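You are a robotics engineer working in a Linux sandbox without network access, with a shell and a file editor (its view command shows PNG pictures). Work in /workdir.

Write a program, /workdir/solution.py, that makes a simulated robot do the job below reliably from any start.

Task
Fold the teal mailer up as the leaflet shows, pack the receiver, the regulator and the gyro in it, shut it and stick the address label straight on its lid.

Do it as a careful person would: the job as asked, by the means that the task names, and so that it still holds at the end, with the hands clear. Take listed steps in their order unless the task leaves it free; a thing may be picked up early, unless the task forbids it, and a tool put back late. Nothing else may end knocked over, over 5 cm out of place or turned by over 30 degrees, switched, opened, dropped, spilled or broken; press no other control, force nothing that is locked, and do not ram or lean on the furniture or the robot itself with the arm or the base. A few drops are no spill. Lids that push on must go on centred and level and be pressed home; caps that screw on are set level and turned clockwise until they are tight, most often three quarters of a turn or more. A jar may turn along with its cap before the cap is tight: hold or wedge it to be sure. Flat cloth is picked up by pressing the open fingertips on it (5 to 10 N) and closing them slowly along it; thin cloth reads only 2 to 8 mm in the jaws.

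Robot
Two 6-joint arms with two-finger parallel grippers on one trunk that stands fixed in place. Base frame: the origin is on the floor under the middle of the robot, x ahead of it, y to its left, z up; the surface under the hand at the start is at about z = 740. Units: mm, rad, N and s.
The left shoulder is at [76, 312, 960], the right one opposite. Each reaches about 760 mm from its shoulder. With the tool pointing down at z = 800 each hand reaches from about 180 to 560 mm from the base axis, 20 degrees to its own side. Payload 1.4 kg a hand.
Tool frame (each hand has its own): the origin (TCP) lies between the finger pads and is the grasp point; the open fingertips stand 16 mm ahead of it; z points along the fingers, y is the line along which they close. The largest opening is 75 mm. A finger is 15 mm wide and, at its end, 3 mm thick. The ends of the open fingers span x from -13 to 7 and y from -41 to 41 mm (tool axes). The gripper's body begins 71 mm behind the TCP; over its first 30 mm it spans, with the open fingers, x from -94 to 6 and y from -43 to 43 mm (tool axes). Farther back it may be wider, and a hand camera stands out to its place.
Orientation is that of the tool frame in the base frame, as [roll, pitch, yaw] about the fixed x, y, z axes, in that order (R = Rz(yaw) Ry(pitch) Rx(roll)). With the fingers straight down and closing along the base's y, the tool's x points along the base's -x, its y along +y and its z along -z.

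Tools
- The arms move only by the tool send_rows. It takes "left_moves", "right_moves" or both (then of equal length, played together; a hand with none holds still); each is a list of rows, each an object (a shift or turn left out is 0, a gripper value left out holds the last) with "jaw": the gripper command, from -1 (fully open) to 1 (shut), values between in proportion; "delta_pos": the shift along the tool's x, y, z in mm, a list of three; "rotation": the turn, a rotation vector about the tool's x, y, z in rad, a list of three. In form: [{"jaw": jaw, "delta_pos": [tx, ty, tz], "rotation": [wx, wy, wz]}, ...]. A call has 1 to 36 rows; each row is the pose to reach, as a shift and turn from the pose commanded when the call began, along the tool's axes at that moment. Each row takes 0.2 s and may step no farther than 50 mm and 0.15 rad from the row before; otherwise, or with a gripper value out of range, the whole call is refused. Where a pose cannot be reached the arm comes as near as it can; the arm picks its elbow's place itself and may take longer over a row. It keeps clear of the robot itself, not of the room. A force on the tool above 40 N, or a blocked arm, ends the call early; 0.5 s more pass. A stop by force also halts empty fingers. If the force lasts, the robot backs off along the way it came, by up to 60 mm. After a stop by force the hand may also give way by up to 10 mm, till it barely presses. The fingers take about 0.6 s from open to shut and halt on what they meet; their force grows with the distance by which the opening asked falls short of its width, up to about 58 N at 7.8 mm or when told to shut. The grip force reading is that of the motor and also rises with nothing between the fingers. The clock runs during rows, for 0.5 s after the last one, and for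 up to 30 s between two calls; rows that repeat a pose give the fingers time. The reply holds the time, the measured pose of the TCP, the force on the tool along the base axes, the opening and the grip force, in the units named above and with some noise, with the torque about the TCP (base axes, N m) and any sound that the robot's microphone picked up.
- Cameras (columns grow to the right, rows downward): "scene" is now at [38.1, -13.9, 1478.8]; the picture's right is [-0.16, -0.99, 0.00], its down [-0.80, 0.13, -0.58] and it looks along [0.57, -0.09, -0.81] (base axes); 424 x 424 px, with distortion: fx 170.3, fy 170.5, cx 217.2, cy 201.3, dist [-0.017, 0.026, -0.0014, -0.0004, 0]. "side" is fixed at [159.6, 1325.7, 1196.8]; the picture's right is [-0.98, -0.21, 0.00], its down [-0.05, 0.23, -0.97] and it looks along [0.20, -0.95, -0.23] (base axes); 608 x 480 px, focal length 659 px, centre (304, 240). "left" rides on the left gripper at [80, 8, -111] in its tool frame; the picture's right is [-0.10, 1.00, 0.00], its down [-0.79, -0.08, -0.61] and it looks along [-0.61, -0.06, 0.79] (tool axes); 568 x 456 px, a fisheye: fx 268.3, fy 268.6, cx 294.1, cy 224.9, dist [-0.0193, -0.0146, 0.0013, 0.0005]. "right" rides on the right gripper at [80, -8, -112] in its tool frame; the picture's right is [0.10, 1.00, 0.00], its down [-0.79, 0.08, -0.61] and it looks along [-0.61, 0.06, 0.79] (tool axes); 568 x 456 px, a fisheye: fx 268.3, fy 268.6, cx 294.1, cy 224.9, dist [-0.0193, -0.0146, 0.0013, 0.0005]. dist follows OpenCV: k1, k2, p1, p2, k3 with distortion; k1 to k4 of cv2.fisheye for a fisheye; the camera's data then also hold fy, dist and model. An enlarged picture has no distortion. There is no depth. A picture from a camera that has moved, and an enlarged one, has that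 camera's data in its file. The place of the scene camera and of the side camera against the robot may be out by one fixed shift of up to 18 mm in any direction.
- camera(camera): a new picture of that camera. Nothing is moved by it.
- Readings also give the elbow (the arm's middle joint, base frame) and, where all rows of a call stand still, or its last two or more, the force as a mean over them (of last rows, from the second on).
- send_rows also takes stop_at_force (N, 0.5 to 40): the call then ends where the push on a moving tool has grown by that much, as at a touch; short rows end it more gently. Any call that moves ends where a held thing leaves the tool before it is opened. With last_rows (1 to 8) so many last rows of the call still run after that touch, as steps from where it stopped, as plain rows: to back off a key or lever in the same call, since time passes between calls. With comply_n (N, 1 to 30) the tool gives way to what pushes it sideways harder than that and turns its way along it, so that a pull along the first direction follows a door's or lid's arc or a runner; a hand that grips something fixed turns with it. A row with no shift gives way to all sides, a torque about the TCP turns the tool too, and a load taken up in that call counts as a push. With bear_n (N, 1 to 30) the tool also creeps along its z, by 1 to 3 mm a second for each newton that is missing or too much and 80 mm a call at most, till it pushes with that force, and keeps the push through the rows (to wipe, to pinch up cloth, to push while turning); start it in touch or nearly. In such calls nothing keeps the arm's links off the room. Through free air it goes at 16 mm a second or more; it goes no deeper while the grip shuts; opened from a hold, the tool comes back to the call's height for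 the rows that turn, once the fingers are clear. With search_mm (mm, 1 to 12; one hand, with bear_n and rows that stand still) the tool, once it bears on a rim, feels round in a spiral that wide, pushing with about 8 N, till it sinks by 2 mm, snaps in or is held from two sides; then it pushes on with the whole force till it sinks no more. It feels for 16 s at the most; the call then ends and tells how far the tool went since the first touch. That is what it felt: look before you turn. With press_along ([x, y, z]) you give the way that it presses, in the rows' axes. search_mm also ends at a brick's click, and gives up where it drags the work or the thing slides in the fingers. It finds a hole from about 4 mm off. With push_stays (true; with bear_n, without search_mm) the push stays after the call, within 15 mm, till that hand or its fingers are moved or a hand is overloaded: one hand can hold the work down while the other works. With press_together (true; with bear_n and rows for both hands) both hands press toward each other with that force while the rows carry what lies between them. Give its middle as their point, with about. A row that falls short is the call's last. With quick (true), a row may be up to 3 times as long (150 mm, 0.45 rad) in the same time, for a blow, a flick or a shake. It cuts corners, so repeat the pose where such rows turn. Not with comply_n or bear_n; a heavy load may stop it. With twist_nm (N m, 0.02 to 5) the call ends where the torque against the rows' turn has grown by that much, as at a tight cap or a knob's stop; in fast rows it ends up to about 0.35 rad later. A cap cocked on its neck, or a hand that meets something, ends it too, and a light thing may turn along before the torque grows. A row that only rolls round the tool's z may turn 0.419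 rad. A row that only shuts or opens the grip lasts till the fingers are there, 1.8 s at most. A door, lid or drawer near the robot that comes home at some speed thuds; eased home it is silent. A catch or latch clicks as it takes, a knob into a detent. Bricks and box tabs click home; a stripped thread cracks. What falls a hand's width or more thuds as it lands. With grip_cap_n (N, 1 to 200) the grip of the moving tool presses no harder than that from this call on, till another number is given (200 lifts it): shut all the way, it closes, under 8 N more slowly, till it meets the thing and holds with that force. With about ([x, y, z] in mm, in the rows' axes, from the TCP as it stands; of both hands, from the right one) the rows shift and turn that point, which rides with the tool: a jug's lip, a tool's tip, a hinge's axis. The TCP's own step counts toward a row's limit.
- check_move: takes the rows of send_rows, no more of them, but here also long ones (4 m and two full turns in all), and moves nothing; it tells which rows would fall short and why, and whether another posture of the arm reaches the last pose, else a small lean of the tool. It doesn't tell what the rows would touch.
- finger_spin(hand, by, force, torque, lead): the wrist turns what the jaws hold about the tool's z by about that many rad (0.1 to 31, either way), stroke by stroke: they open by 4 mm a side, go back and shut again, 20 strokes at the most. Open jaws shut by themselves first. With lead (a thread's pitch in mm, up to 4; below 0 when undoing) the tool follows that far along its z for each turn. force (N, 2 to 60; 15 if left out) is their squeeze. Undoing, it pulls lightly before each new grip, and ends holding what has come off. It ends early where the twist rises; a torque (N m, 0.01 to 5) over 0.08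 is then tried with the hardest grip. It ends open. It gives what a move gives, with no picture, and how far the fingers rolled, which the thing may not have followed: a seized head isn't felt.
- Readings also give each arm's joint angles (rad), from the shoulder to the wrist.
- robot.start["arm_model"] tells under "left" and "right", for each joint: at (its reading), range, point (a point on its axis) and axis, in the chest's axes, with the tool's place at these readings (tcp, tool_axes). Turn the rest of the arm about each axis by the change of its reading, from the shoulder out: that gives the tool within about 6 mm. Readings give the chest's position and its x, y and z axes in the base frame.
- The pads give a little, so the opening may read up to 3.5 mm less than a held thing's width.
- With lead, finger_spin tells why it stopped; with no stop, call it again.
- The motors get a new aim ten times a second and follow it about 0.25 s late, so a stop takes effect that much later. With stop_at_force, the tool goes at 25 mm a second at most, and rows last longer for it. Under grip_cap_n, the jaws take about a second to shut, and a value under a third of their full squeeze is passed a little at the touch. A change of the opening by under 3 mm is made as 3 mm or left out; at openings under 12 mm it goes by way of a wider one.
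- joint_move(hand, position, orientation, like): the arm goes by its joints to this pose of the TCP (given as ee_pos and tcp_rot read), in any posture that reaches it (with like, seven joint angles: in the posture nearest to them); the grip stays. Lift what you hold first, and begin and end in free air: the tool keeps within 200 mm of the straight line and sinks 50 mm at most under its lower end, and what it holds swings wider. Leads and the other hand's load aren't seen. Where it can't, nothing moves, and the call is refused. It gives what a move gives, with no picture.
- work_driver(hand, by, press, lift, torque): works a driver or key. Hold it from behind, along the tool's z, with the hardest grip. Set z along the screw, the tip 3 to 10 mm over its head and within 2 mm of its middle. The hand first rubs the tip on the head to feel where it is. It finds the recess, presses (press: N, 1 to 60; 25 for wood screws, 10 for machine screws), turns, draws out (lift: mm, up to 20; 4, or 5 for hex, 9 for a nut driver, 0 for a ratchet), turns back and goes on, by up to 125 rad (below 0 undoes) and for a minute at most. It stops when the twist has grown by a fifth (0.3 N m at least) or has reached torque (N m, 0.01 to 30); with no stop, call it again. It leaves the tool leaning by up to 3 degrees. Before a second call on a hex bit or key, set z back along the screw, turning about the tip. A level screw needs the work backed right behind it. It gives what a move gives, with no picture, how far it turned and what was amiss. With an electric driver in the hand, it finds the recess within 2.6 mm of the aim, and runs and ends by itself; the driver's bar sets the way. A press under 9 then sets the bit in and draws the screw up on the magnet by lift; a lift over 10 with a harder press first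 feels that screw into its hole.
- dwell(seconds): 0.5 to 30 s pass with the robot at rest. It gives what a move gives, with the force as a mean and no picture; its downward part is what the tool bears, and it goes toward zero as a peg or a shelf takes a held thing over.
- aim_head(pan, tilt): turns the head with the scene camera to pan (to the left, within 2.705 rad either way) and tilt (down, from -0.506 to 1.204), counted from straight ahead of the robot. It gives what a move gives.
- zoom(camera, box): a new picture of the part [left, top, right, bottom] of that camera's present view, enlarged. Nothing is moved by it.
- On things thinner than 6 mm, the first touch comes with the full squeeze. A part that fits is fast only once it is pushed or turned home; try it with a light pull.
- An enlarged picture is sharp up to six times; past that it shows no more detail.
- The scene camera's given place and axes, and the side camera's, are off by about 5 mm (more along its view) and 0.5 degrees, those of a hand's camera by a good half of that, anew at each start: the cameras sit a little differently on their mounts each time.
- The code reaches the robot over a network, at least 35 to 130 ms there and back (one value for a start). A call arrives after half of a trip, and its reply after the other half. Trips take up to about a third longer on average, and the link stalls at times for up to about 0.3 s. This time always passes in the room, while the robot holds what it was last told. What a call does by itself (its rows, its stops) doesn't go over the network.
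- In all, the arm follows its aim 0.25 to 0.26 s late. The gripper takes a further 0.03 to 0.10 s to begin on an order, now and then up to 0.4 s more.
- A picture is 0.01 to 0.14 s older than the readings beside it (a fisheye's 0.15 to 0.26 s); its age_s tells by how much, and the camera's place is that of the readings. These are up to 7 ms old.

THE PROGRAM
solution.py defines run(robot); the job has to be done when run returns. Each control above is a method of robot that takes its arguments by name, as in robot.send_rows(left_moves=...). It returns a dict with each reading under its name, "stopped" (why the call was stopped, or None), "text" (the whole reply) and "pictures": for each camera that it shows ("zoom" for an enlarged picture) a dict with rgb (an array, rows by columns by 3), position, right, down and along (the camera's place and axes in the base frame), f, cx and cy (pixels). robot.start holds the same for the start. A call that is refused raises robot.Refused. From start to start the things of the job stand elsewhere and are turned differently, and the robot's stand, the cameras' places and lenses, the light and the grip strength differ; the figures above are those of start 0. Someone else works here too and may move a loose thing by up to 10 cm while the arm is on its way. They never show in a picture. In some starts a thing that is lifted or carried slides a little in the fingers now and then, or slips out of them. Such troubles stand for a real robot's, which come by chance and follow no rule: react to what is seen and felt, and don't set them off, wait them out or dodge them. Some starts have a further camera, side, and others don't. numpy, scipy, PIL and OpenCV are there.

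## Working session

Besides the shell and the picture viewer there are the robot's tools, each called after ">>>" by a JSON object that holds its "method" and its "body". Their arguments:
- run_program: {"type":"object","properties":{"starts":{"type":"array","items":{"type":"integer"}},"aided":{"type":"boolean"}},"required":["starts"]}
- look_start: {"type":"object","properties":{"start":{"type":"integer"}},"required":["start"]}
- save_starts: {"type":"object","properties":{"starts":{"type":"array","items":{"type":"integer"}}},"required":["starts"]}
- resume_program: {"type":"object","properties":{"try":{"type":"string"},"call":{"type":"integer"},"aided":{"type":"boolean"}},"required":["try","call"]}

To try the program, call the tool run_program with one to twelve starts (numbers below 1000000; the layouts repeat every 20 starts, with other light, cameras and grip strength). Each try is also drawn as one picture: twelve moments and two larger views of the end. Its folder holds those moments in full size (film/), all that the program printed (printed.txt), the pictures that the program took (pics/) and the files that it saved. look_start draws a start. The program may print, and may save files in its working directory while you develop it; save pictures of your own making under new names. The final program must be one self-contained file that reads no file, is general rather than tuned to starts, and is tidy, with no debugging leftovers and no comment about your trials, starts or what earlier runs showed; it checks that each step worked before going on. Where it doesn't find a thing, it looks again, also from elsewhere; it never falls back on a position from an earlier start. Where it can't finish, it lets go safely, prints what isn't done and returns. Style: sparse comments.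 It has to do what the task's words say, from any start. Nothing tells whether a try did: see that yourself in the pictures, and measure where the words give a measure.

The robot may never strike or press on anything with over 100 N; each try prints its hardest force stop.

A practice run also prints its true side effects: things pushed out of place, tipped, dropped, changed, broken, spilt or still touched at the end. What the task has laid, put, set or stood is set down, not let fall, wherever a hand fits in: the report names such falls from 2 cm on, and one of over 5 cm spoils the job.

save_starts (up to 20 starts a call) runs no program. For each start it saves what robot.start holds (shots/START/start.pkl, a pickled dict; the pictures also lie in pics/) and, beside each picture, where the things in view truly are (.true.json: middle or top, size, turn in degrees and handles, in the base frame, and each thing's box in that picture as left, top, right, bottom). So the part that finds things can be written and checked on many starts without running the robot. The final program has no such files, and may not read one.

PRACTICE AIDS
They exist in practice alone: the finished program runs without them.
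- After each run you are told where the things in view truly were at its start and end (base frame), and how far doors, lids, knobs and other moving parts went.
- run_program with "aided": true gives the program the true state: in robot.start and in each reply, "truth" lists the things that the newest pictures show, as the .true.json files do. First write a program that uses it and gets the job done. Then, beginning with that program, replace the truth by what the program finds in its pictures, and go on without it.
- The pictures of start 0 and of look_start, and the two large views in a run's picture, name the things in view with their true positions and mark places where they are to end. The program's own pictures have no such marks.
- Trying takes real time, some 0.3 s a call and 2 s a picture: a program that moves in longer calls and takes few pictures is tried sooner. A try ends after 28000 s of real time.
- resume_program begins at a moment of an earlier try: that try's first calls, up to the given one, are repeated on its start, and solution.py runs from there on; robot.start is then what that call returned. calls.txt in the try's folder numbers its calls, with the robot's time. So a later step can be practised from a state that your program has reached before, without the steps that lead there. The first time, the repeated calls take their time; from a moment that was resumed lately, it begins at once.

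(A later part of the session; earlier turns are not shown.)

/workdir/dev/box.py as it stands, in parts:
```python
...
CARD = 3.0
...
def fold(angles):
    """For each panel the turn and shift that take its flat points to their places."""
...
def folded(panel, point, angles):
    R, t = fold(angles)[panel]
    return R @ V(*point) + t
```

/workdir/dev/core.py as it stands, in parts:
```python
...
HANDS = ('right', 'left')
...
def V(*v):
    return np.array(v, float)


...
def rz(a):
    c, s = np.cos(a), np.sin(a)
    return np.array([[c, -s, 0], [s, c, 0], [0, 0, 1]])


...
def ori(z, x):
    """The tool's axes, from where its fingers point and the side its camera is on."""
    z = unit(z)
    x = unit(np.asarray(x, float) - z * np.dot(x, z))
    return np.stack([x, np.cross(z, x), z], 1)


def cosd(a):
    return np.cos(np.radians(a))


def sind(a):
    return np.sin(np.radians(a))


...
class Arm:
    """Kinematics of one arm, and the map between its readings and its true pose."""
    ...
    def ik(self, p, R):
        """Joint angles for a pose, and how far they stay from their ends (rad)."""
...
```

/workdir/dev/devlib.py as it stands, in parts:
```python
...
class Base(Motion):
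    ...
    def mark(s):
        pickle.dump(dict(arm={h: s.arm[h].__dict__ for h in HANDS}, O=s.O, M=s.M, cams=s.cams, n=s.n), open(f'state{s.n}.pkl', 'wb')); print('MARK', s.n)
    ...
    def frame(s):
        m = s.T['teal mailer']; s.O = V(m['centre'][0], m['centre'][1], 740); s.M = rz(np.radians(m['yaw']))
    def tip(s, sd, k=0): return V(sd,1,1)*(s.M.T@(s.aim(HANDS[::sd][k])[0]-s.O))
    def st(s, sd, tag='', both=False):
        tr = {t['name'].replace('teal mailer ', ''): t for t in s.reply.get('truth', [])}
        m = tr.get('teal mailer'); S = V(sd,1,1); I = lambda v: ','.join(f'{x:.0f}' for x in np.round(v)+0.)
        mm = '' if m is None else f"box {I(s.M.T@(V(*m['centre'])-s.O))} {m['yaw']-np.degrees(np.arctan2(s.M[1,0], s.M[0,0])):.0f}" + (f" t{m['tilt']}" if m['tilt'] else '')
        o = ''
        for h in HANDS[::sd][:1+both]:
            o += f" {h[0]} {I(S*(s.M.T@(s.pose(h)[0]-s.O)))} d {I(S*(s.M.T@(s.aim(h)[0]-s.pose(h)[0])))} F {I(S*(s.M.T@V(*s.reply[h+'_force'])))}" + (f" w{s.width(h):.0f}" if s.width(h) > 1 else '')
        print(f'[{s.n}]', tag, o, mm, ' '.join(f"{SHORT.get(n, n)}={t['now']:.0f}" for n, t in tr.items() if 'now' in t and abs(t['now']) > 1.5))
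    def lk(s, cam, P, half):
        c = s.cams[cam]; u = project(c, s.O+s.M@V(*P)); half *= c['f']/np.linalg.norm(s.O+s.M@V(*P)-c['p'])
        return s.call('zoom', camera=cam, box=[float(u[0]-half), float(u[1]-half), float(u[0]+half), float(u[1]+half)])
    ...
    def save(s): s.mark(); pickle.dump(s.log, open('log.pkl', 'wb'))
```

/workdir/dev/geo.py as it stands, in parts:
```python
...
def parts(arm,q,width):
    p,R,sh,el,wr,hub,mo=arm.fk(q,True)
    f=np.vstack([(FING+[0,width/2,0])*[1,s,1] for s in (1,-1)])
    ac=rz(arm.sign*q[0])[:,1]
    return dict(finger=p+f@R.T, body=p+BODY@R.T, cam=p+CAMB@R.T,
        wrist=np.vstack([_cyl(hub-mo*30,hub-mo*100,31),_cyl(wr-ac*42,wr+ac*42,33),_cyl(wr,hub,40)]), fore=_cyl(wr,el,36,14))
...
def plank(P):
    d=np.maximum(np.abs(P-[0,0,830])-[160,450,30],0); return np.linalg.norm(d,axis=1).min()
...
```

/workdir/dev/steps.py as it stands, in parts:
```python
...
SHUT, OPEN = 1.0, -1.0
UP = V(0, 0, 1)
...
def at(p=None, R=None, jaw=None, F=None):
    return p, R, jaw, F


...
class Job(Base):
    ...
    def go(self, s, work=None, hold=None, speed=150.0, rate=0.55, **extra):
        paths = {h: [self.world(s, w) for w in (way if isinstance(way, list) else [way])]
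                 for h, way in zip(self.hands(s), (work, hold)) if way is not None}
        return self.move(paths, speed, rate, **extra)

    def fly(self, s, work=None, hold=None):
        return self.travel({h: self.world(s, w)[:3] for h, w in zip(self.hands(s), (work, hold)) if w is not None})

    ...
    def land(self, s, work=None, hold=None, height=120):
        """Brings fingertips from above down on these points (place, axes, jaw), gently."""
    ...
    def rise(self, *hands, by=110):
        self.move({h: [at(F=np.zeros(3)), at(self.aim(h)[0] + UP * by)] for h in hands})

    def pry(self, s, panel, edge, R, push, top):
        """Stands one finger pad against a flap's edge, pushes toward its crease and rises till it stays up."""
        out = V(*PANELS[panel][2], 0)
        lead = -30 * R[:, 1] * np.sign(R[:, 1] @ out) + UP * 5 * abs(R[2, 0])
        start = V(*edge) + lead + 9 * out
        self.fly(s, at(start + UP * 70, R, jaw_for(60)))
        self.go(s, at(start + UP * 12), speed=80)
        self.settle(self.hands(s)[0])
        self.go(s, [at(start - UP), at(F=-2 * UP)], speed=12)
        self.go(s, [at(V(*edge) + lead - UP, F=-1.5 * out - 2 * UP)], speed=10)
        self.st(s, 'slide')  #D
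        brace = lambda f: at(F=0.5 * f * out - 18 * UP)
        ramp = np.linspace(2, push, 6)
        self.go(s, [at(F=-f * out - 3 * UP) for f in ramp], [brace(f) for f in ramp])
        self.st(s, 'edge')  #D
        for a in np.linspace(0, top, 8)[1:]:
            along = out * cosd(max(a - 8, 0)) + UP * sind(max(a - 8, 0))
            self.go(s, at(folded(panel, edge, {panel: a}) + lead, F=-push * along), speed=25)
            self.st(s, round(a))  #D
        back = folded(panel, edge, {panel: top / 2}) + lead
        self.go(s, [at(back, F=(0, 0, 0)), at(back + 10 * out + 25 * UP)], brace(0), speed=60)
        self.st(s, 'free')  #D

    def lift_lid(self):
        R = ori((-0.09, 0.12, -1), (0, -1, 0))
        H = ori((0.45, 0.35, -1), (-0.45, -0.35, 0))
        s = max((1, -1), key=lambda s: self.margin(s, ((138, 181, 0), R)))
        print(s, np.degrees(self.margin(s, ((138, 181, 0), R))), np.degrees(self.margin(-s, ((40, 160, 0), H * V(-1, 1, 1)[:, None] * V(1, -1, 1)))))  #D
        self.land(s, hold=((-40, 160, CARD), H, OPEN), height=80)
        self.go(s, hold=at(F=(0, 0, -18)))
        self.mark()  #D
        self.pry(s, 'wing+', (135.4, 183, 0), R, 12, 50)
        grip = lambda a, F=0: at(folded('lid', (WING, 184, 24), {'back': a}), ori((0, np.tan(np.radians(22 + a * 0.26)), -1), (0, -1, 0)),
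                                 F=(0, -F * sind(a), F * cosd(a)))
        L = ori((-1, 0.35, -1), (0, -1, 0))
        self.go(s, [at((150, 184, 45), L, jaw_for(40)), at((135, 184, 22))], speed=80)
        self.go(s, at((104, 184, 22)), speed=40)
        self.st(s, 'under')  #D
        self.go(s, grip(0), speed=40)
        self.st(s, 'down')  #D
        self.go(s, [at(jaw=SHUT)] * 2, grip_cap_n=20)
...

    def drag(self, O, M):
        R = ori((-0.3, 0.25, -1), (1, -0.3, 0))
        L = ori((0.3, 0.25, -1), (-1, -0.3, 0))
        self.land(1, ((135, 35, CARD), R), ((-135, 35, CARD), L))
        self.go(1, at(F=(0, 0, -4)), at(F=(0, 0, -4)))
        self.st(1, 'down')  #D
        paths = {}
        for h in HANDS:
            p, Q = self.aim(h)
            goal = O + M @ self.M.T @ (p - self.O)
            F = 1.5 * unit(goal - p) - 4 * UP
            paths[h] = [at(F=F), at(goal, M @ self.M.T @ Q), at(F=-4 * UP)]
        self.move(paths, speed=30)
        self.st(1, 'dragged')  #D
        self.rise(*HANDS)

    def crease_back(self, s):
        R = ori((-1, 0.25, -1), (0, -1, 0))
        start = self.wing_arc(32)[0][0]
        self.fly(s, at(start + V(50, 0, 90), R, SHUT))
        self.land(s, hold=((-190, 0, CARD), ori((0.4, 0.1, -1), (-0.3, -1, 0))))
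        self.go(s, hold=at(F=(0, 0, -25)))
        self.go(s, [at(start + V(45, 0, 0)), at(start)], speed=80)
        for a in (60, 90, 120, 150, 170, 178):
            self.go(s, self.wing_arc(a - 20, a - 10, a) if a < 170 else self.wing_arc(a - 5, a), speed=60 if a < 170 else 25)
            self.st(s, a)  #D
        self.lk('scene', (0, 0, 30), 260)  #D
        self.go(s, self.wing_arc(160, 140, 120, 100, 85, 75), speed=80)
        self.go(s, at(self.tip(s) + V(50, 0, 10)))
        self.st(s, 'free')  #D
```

>>> {"method": "run_program", "body": {"starts": [18], "aided": true}}

```text
start 18: the program ran to its end; ended at 60 s after 36 calls; force stops 0; side effects: none; picture: runs/030_start18/film.png
truly, at the start (base frame, mm): teal mailer middle [311.0, -14.0, 741.0], turned -72.0 degrees; receiver middle [422.0, 374.0, 752.0], turned -10.0 degrees; teal mailer inside top [315.0, -13.0, 743.0], turned -72.0 degrees; regulator middle [412.0, 300.0, 753.0], turned -3.0 degrees; gyro middle [432.0, 449.0, 752.0], turned -1.0 degrees; address label middle [358.0, -368.0, 815.0], turned -70.0 degrees; teal mailer front wall middle [227.0, -40.0, 741.0], turned to 0.0 degrees (shut 90.0, open 0.0); sunscreen middle [265.0, 585.0, 781.0], turned -100.0 degrees; teal mailer right front ear middle [263.0, -150.0, 741.0], turned to -0.0 degrees (shut 90.0, open 0.0); teal mailer right outer wall middle [349.0, -133.0, 741.0], turned to -0.0 degrees (shut 90.0, open 0.0); teal mailer right wall top middle [359.0, -166.0, 741.0], turned to 0.0 degrees (shut 90.0, open 0.0); teal mailer back wall middle [395.0, 13.0, 741.0], turned to -0.0 degrees (shut 90.0, open 0.0); teal mailer left front ear middle [194.0, 69.0, 741.0], turned to -0.0 degrees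 (shut 90.0, open 0.0); teal mailer right back ear middle [428.0, -97.0, 741.0], turned to 0.0 degrees (shut 90.0, open 0.0); teal mailer left outer wall middle [273.0, 105.0, 741.0], turned to -0.0 degrees (shut 90.0, open 0.0); teal mailer right inner wall middle [370.0, -199.0, 741.0], turned to 0.0 degrees (shut 90.0, open 0.0)
truly, at the end (base frame, mm): teal mailer middle [308.0, -13.0, 742.0], turned -71.0 degrees; receiver middle [422.0, 374.0, 752.0], turned -10.0 degrees; teal mailer inside top [312.0, -12.0, 743.0], turned -71.0 degrees; regulator middle [412.0, 300.0, 753.0], turned -3.0 degrees; gyro middle [432.0, 449.0, 752.0], turned -1.0 degrees; address label middle [358.0, -368.0, 815.0], turned -70.0 degrees; teal mailer back wall middle [387.0, 14.0, 758.0], turned to 31.1 degrees (shut 90.0, open 0.0); teal mailer right outer wall middle [349.0, -131.0, 742.0], turned to 0.0 degrees (shut 90.0, open 0.0); teal mailer front wall middle [226.0, -42.0, 742.0], turned to 0.0 degrees (shut 90.0, open 0.0); teal mailer right back ear middle [424.0, -95.0, 757.0], turned to 0.1 degrees (shut 90.0, open 0.0); teal mailer lid middle [457.0, 38.0, 803.0], turned to 0.6 degrees (shut 90.0, open 0.0); teal mailer right front ear middle [264.0, -150.0, 742.0], turned to 0.0 degrees (shut 90.0, open 0.0); teal mailer right lid wing middle [492.0, -61.0, 803.0], turned to 0.2 degrees (shut 90.0, open 0.0); teal mailer right wall top middle [361.0, -164.0, 742.0], turned to -0.0 degrees (shut 90.0, open 0.0); teal mailer left lid wing middle [416.0, 126.0, 819.0], turned to 52.0 degrees (shut 90.0, open 0.0); teal mailer left back ear middle [348.0, 122.0, 757.0], turned to 0.1 degrees (shut 90.0, open 0.0)
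truly, parts that move: teal mailer front wall turns from 90 (shut) to 0 (open) degrees: 0 at the start, 0 to 0 on the way, 0 at the end; teal mailer right front ear turns from 90 (shut) to 0 (open) degrees: -0 at the start, -0 to -0 on the way, 0 at the end; teal mailer right outer wall turns from 90 (shut) to 0 (open) degrees: -0 at the start, -0 to -0 on the way, 0 at the end; teal mailer right wall top turns from 90 (shut) to 0 (open) degrees: 0 at the start, 0 to 0 on the way, -0 at the end; teal mailer back wall turns from 90 (shut) to 0 (open) degrees: -0 at the start, -0.1 to 74.8 on the way, 31.1 at the end; teal mailer left front ear turns from 90 (shut) to 0 (open) degrees: -0 at the start, -0 to -0 on the way, -0 at the end; teal mailer right back ear turns from 90 (shut) to 0 (open) degrees: 0 at the start, 0 to 0.1 on the way, 0.1 at the end; teal mailer left outer wall turns from 90 (shut) to 0 (open) degrees: -0 at the start, -0 to -0 on the way, 0 at the end
-1 59.031540122337454 68.49343891820362
MARK 5
[9] slide  l 109,180,1 d -4,3,1 F 2,-2,3 w60 box 0,0,2 0 
[10] edge  l 99,181,3 d 7,2,-1 F 10,-1,1 w61 box 0,0,2 0 
[11] 7  l 98,181,10 d 7,2,-1 F 10,0,-1 w61 box 0,0,2 0 Lw=7
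[12] 14  l 98,181,14 d 6,2,3 F 10,1,-2 w61 box 0,0,2 0 Lw=10
[13] 21  l 98,181,17 d 5,2,6 F 9,0,-1 w61 box 0,0,2 0 Lw=14
[14] 29  l 96,181,22 d 4,2,7 F 9,3,0 w61 box 0,0,2 0 Lw=20
[15] 36  l 95,180,25 d 2,3,10 F 10,0,2 w61 box 0,0,2 0 Lw=24
[16] 43  l 94,180,26 d -1,3,13 F 9,0,3 w61 box 0,0,2 0 Lw=27
[17] 50  l 93,180,29 d -5,3,15 F 8,1,3 w61 box 0,0,2 0 Lw=31
[18] free  l 113,185,50 d -2,-2,0 F -2,1,0 w60 box 0,0,2 0 Lw=11
[20] under  l 109,185,17 d -5,-1,5 F 1,-1,-1 w40 box 0,0,2 0 Lw=14
[21] down  l 99,187,22 d -16,-3,2 F 6,-2,1 w40 box 0,0,2 0 Lw=43
[22] pinch  l 94,186,29 d -11,-2,-5 F 1,-2,5 w13 box 0,0,2 0 Lw=69
12.6
MARK 24
[25] 15  l 80,179,55 d 3,-5,1 F -2,2,-4 w3 box 0,0,1 0 Lw=89 B=12 L=-2
[26] 30  l 80,159,82 d 3,-3,2 F -2,3,-3 w3 box 0,0,1 0 Lw=89 B=24
[27] 45  l 80,133,105 d 3,-2,3 F -2,2,-4 w3 box 0,0,1 0 Lw=90 B=39
[28] 60  l 81,102,120 d 2,-1,3 F -2,2,-4 w3 box 0,0,1 0 Lw=90 B=54 L=-2
[29] 75  l 81,70,127 d 2,-2,4 F -2,3,-3 w3 box 0,0,1 0 Lw=90 B=69 L=-4
[30] 90  l 87,41,126 d -4,-7,3 F 1,6,-4 w3 box -3,-5,1 3 Lw=89 B=75
[34] free  l 82,75,162 d 1,0,-1 F 0,1,-1 w75 box -2,-3,1 1 B=31 Lw=52
MARK 34
MARK 36
```

```bash
cd /workdir && python3 - <<'E'
s=open('dev/steps.py').read()
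a=s.index('        for a in np.linspace(0, top, 8)'); b=s.index('        back = folded(')
s=s[:a]+'''        for a in np.linspace(0, top, 8)[1:]:
            along, across = out * cosd(a) + UP * sind(a), UP * cosd(a) - out * sind(a)
            self.go(s, at(folded(panel, edge, {panel: a}) + lead, F=lift * min(a / 14, 1) * across - push * along), speed=25)
            self.st(s, round(a))  #D
'''+s[b:]
s=s.replace("R, push, top):","R, push, lift, top):").replace("R, 12, 50)","R, 12, 4, 52)")
a=s.index("        grip = lambda a, F=0"); b=s.index('    def drag(')
s=s[:a]+'''        def grip(a, force=0):
            Q = fold({'back': a, 'wing+': 55})['wing+'][0] @ rz(np.radians(a * 0.6 - 15) * -1)
            return at(folded('wing+', (112, 184, CARD / 2), {'back': a, 'wing+': 55}), Q @ ori((-1, 0, 0), (0, -1, 0)),
                      F=(0, -force * sind(a), force * cosd(a)))
        L = grip(0)[1]
        low = V(124, 184, 3) + 30 * L[:, 1] * np.sign(L[2, 1])
        self.go(s, [at(low + V(30, 0, 35), L), at(low + V(30, 0, 0))], speed=80)
        self.go(s, at(low), speed=40)
        self.st(s, 'under')  #D
        self.go(s, [grip(0), at(jaw=SHUT)], grip_cap_n=20)
        self.st(s, 'pinch')  #D
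        self.go(s, hold=[at(F=(0, 0, 0)), at((-40, 160, 25)), at((-50, -10, 25), ori((0.45, 0.2, -1), (-1, 0, 0)), SHUT), at((-50, -10, 12))])
        self.go(s, hold=[at((-50, -10, 3)), at(F=(0, 0, -16))], speed=15)
        self.mark()  #D
        for a in range(16, 81, 16):
            self.go(s, [grip(a - 8, 3), grip(a, 3)], speed=50)
            self.st(s, a)  #D
        self.go(s, [grip(a) for a in (65, 50, 40)], speed=80)
        self.go(s, [at(jaw=OPEN)] * 2)
        self.go(s, at(self.tip(s) - 50 * grip(40)[1][:, 2]))
        self.st(s, 'free')  #D
        self.rise(*HANDS, by=60)
        return s

    def wing_arc(self, *angles):
        return [at(folded('wing+', (120, 184, -np.interp(a, (15, 90, 150, 180), (22, 10, 5, 3))), {'back': a}),
                   F=np.interp(a, (40, 80), (0, 2)) * V(0, -sind(a), cosd(a))) for a in angles]

    def crease_back(self, s, rest, top):
        R = ori((-1, 0.25, -1), (0, -1, 0))
        start = self.wing_arc(rest)[0][0]
        self.fly(s, at(start + V(50, 0, 70), R, SHUT))
        self.land(s, hold=((-190, 0, CARD), ori((0.3, 0, -1), (-1, 0, 0)), OPEN))
        self.go(s, hold=at(F=(0, 0, -20)))
        self.go(s, [at(start + V(45, 0, 0)), at(start)], speed=80)
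        angles = np.linspace(rest, top, 13)[1:]
        for k in range(0, 12, 3):
            self.go(s, self.wing_arc(*angles[k:k + 3]), speed=60)
            self.st(s, round(angles[k + 2]))  #D
        self.lk('scene', (0, 0, 30), 260)  #D
        self.go(s, [w[:3] + ((0, 0, 0),) for w in self.wing_arc(*np.linspace(top, top * 0.45, 6))], speed=80)
        self.go(s, at(self.tip(s) + V(50, 0, 10)))
        self.st(s, 'free')  #D
        self.rise(*HANDS, by=60)

'''+s[b:s.rindex('    def crease_back(self, s):')]
open('dev/steps.py','w').write(s)
E
sed -i 's/(135, 35, CARD)/(150, 0, CARD)/; s/(-135, 35, CARD)/(-150, 0, CARD)/' dev/steps.py
cat > dev/e.py <<'E'
def run(robot):
    b = Job(robot)
    b.lk('scene', (-60,140,0), 100)
    s = b.lift_lid(); b.mark()
    b.lk('scene', (0,100,0), 250)
    b.crease_back(-s, 33, 120); b.mark()
    b.frame(); b.drag(V(400,0,740), rz(-np.pi/2)); b.st(1); b.frame(); b.mark()
    b.crease_back(-s, 55, 180)
    b.lk('scene', (0,0,0), 250)
    b.save()
E
./mk dev/e.py; python3 - <<'E'
exec(open('/workdir/dev/core.py').read()+open('/workdir/dev/box.py').read())
for a in (0,80):
    Q = fold({'back': a, 'wing+': 55})['wing+'][0] @ rz(np.radians(a * 0.6 - 15) * -1)
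    print((Q @ ori((-1, 0, 0), (0, -1, 0))).T.round(2))
E
```

```text
[[ 0.15 -0.97  0.21]
 [-0.82  0.    0.57]
 [-0.55 -0.26 -0.79]]
[[-0.31  0.29 -0.9 ]
 [-0.82 -0.56  0.1 ]
 [-0.48  0.77  0.42]]
```

```bash
cd /workdir && sed -i 's/rz(np.radians(a \* 0.6 - 15) \* -1)/rz(np.radians(a * 0.6 - 15))/' dev/steps.py && ./mk dev/e.py
```

```text
(no output)
```

>>> {"method": "run_program", "body": {"starts": [18], "aided": true}}

```text
start 18: the program ran to its end; ended at 132 s after 68 calls; force stops 0; side effects: none; picture: runs/031_start18/film.png
truly, at the start (base frame, mm): teal mailer middle [311.0, -14.0, 741.0], turned -72.0 degrees; receiver middle [422.0, 374.0, 752.0], turned -10.0 degrees; teal mailer inside top [315.0, -13.0, 743.0], turned -72.0 degrees; regulator middle [412.0, 300.0, 753.0], turned -3.0 degrees; gyro middle [432.0, 449.0, 752.0], turned -1.0 degrees; address label middle [358.0, -368.0, 815.0], turned -70.0 degrees; teal mailer front wall middle [227.0, -40.0, 741.0], turned to 0.0 degrees (shut 90.0, open 0.0); sunscreen middle [265.0, 585.0, 781.0], turned -100.0 degrees; teal mailer right front ear middle [263.0, -150.0, 741.0], turned to -0.0 degrees (shut 90.0, open 0.0); teal mailer right outer wall middle [349.0, -133.0, 741.0], turned to -0.0 degrees (shut 90.0, open 0.0); teal mailer right wall top middle [359.0, -166.0, 741.0], turned to 0.0 degrees (shut 90.0, open 0.0); teal mailer back wall middle [395.0, 13.0, 741.0], turned to -0.0 degrees (shut 90.0, open 0.0); teal mailer left front ear middle [194.0, 69.0, 741.0], turned to -0.0 degrees (shut 90.0, open 0.0); teal mailer right back ear middle [428.0, -97.0, 741.0], turned to 0.0 degrees (shut 90.0, open 0.0); teal mailer left outer wall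 middle [273.0, 105.0, 741.0], turned to -0.0 degrees (shut 90.0, open 0.0); teal mailer right inner wall middle [370.0, -199.0, 741.0], turned to 0.0 degrees (shut 90.0, open 0.0)
truly, at the end (base frame, mm): teal mailer middle [376.0, -6.0, 742.0], turned -82.0 degrees; receiver middle [422.0, 374.0, 752.0], turned -10.0 degrees; teal mailer inside top [380.0, -5.0, 743.0], turned -82.0 degrees; regulator middle [412.0, 300.0, 753.0], turned -3.0 degrees; gyro middle [432.0, 449.0, 752.0], turned -1.0 degrees; address label middle [358.0, -368.0, 815.0], turned -70.0 degrees; teal mailer left inner wall middle [350.0, 186.0, 742.0], turned to 0.3 degrees (shut 90.0, open 0.0); teal mailer left wall top middle [354.0, 152.0, 742.0], turned to -0.3 degrees (shut 90.0, open 0.0); teal mailer left outer wall middle [359.0, 118.0, 742.0], turned to 0.0 degrees (shut 90.0, open 0.0); teal mailer left back ear middle [444.0, 119.0, 754.0], turned to -1.1 degrees (shut 90.0, open 0.0); teal mailer left front ear middle [275.0, 96.0, 742.0], turned to 1.2 degrees (shut 90.0, open 0.0); teal mailer right lid wing middle [551.0, -88.0, 797.0], turned to 9.5 degrees (shut 90.0, open 0.0); teal mailer left lid wing middle [519.0, 118.0, 802.0], turned to 23.8 degrees (shut 90.0, open 0.0); teal mailer right back ear middle [475.0, -108.0, 755.0], turned to 0.1 degrees (shut 90.0, open 0.0); teal mailer right inner wall middle [403.0, -198.0, 742.0], turned to -0.0 degrees (shut 90.0, open 0.0); teal mailer right wall top middle [398.0, -164.0, 742.0], turned to 1.2 degrees (shut 90.0, open 0.0)
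truly, parts that move: teal mailer front wall turns from 90 (shut) to 0 (open) degrees: 0 at the start, 0 to 0.1 on the way, -0 at the end; teal mailer right front ear turns from 90 (shut) to 0 (open) degrees: -0 at the start, -0 to 1.5 on the way, -0 at the end; teal mailer right outer wall turns from 90 (shut) to 0 (open) degrees: -0 at the start, -0.1 to 1.8 on the way, 0 at the end; teal mailer right wall top turns from 90 (shut) to 0 (open) degrees: 0 at the start, -0.1 to 1.2 on the way, 1.2 at the end; teal mailer back wall turns from 90 (shut) to 0 (open) degrees: -0 at the start, -0 to 75.4 on the way, 26.4 at the end; teal mailer left front ear turns from 90 (shut) to 0 (open) degrees: -0 at the start, -0 to 2.6 on the way, 1.2 at the end; teal mailer right back ear turns from 90 (shut) to 0 (open) degrees: 0 at the start, 0 to 0.1 on the way, 0.1 at the end; teal mailer left outer wall turns from 90 (shut) to 0 (open) degrees: -0 at the start, -0 to 3 on the way, 0 at the end
-1 59.031540122337454 68.49343891820362
MARK 5
[9] slide  l 108,180,2 d -3,3,1 F 2,-2,2 w60 box 0,0,2 0 
[10] edge  l 99,181,3 d 7,2,-1 F 10,-2,1 w61 box 0,0,2 0 
[11] 7  l 98,182,12 d 7,1,-2 F 10,0,-1 w61 box 0,0,2 0 Lw=8
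[12] 15  l 95,183,22 d 9,0,-5 F 10,0,0 w61 box 0,0,2 -1 Lw=19
[13] 22  l 94,182,27 d 9,1,-4 F 10,-1,1 w61 box 0,0,2 -1 Lw=25
[14] 30  l 92,182,31 d 8,1,-1 F 11,-1,3 w61 box 0,0,2 -1 Lw=30
[15] 37  l 89,181,34 d 7,2,1 F 11,0,4 w61 box 0,0,2 -1 Lw=36
[16] 45  l 85,181,39 d 6,2,1 F 10,0,6 w61 box 0,0,2 -1 Lw=42
[17] 52  l 82,181,42 d 4,2,3 F 9,-2,6 w61 box 0,0,2 -1 Lw=47
[18] free  l 113,184,51 d -2,-1,1 F -1,1,0 w60 box 0,0,2 -1 Lw=20
[20] under  l 99,187,20 d 1,-3,0 F 1,-1,1 w60 box 0,0,2 -1 Lw=20
[21] pinch  l 97,186,26 d 2,-2,-1 F -1,1,-2 w3 box 0,0,2 -1 Lw=54
MARK 23
[24] 16  l 98,175,60 d 2,-2,0 F -2,1,-5 w3 box 0,1,2 -1 Lw=55 B=15
[25] 32  l 98,151,88 d 1,1,1 F -1,2,-5 w3 box 0,0,2 0 Lw=56 B=30
[26] 48  l 100,122,110 d 0,2,2 F -1,2,-5 w3 box 0,0,2 0 t1 Lw=55 B=45
[27] 64  l 101,88,124 d -1,3,3 F 0,3,-4 w3 box 0,-1,3 1 t1 Lw=55 B=60
[28] 80  l 101,53,129 d -1,2,3 F -1,4,-3 w3 box -1,-2,4 1 t1 Lw=55 Ro=2 B=75
[31] free  l 128,122,141 d 0,-3,-3 F -1,1,1 w75 box -1,-2,1 1 Lw=30 B=30
MARK 32
[38]  ! left hand out of reach, approached as far as the arm can: row 8 (row 8: the arm would meet the robot's body; short by 7.0 mm and 0.017 rad)
[40] 55  r 121,145,96 d -1,-1,0 F 1,4,0 box -1,-1,7 1 t3 Rw=6 Lo=3 Lfe=2
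[41] 76  r 121,98,121 d -1,1,1 F 1,5,-1 box -1,-1,8 1 t4 Rw=13 Lo=3 Lbe=-2 Lfe=3 L=4
[42] 98  r 119,41,125 d 1,8,4 F 0,1,0 box -1,-3,2 0 Rw=10
[43] 120  r 119,-11,112 d 1,12,4 F 0,1,-1 box -1,-3,2 0 
[46] free  r 170,146,105 d 0,0,0 F -2,-3,-1 box -1,-3,2 0 Rw=10 Lw=24
MARK 47
[49]  ! left hand out of reach, approached as far as the arm can: row 4 (row 4: the arm would meet the robot's body; short by 8.0 mm and 0.0 rad)
[51] down  r 148,-2,2 d -3,6,3 F 0,-2,10 box 0,0,2 0 
[52] dragged  r 160,40,2 d -5,10,3 F 1,-1,10 box 14,65,2 -9 
[53]   r 156,49,109 d -1,1,5 F 1,1,-1 box 14,67,2 -10 Lw=24
MARK 53
[60] 86  r 117,64,121 d 3,13,7 F 1,3,0 box 0,0,2 0 Rw=10
[61] 118  r 120,-8,109 d 0,14,9 F 1,2,0 box 0,0,2 0 
[62] 149  r 123,-61,62 d -3,12,11 F 0,0,1 box 0,0,2 0 
[63] 180  r 124,-79,3 d -4,8,3 F 1,-1,5 box 0,0,2 0 
[66] free  r 171,89,129 d -1,1,6 F 0,-1,0 box 0,0,2 0 Rw=10
MARK 68
```

```bash
cd /workdir && cat > dev/t10.py <<'E'
from geo import *
import pickle,glob
for f in sorted(glob.glob('/workdir/runs/*/log.pkl')):
    L=pickle.load(open(f,'rb')); mn={}
    for i,(n,k,r) in enumerate(L,1):
        if 'left_ee_pos' not in r: continue
        for h in HANDS:
            a=Arm(h); q=a.ik(V(*r[h+'_ee_pos']),Rotation.from_euler('xyz',r[h+'_tcp_rot']).as_matrix())[0]
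            d={k:round(plank(v)) for k,v in parts(a,q,r[h+'_gripper_width']).items()}
            if h+' hand out of reach' in r['text'] and 'body' in r['text']: print(f[14:17],i,h,d,r[h+'_ee_pos'],[l for l in r['text'].split('\n') if 'out of reach' in l][0][-70:])
            else:
                for k,v in d.items(): mn[k]=min(mn.get(k,999),v)
    if min(mn.values())<60: print(f[14:17],'min ok',mn)
E
cd dev && python3 t10.py; cd ..; ./mont 31 3 420 all
```

```text
006 2 right {'finger': 17, 'body': 0, 'cam': 53, 'wrist': 88, 'fore': 144} [214.8, -172.1, 779.0] w 4: the arm would meet the robot's body; short by 6.0 mm and 0.0 rad)
006 6 right {'finger': 17, 'body': 0, 'cam': 53, 'wrist': 87, 'fore': 143} [215.2, -170.8, 777.8]  1: the arm would meet the robot's body; short by 28.0 mm and 0.0 rad)
006 min ok {'finger': 17, 'body': 0, 'cam': 53, 'wrist': 88, 'fore': 144}
008 min ok {'finger': 76, 'body': 70, 'cam': 16, 'wrist': 82, 'fore': 95}
011 min ok {'finger': 72, 'body': 47, 'cam': 99, 'wrist': 57, 'fore': 108}
012 min ok {'finger': 70, 'body': 45, 'cam': 96, 'wrist': 55, 'fore': 107}
016 min ok {'finger': 139, 'body': 132, 'cam': 47, 'wrist': 153, 'fore': 173}
017 min ok {'finger': 127, 'body': 132, 'cam': 47, 'wrist': 153, 'fore': 174}
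018 min ok {'finger': 89, 'body': 102, 'cam': 49, 'wrist': 154, 'fore': 174}
023 min ok {'finger': 127, 'body': 106, 'cam': 25, 'wrist': 108, 'fore': 126}
024 min ok {'finger': 138, 'body': 118, 'cam': 26, 'wrist': 108, 'fore': 132}
028 min ok {'finger': 88, 'body': 103, 'cam': 31, 'wrist': 121, 'fore': 147}
029 min ok {'finger': 85, 'body': 97, 'cam': 30, 'wrist': 114, 'fore': 140}
030 min ok {'finger': 82, 'body': 94, 'cam': 25, 'wrist': 112, 'fore': 140}
031 38 left {'finger': 26, 'body': 41, 'cam': 39, 'wrist': 79, 'fore': 132} [252.0, 158.9, 759.8] 8: the arm would meet the robot's body; short by 7.0 mm and 0.017 rad)
031 49 left {'finger': 43, 'body': 19, 'cam': 0, 'wrist': 74, 'fore': 133} [240.2, 138.3, 770.2] w 4: the arm would meet the robot's body; short by 8.0 mm and 0.0 rad)
031 min ok {'finger': 13, 'body': 30, 'cam': 0, 'wrist': 66, 'fore': 125}
(1260, 840) 5
```

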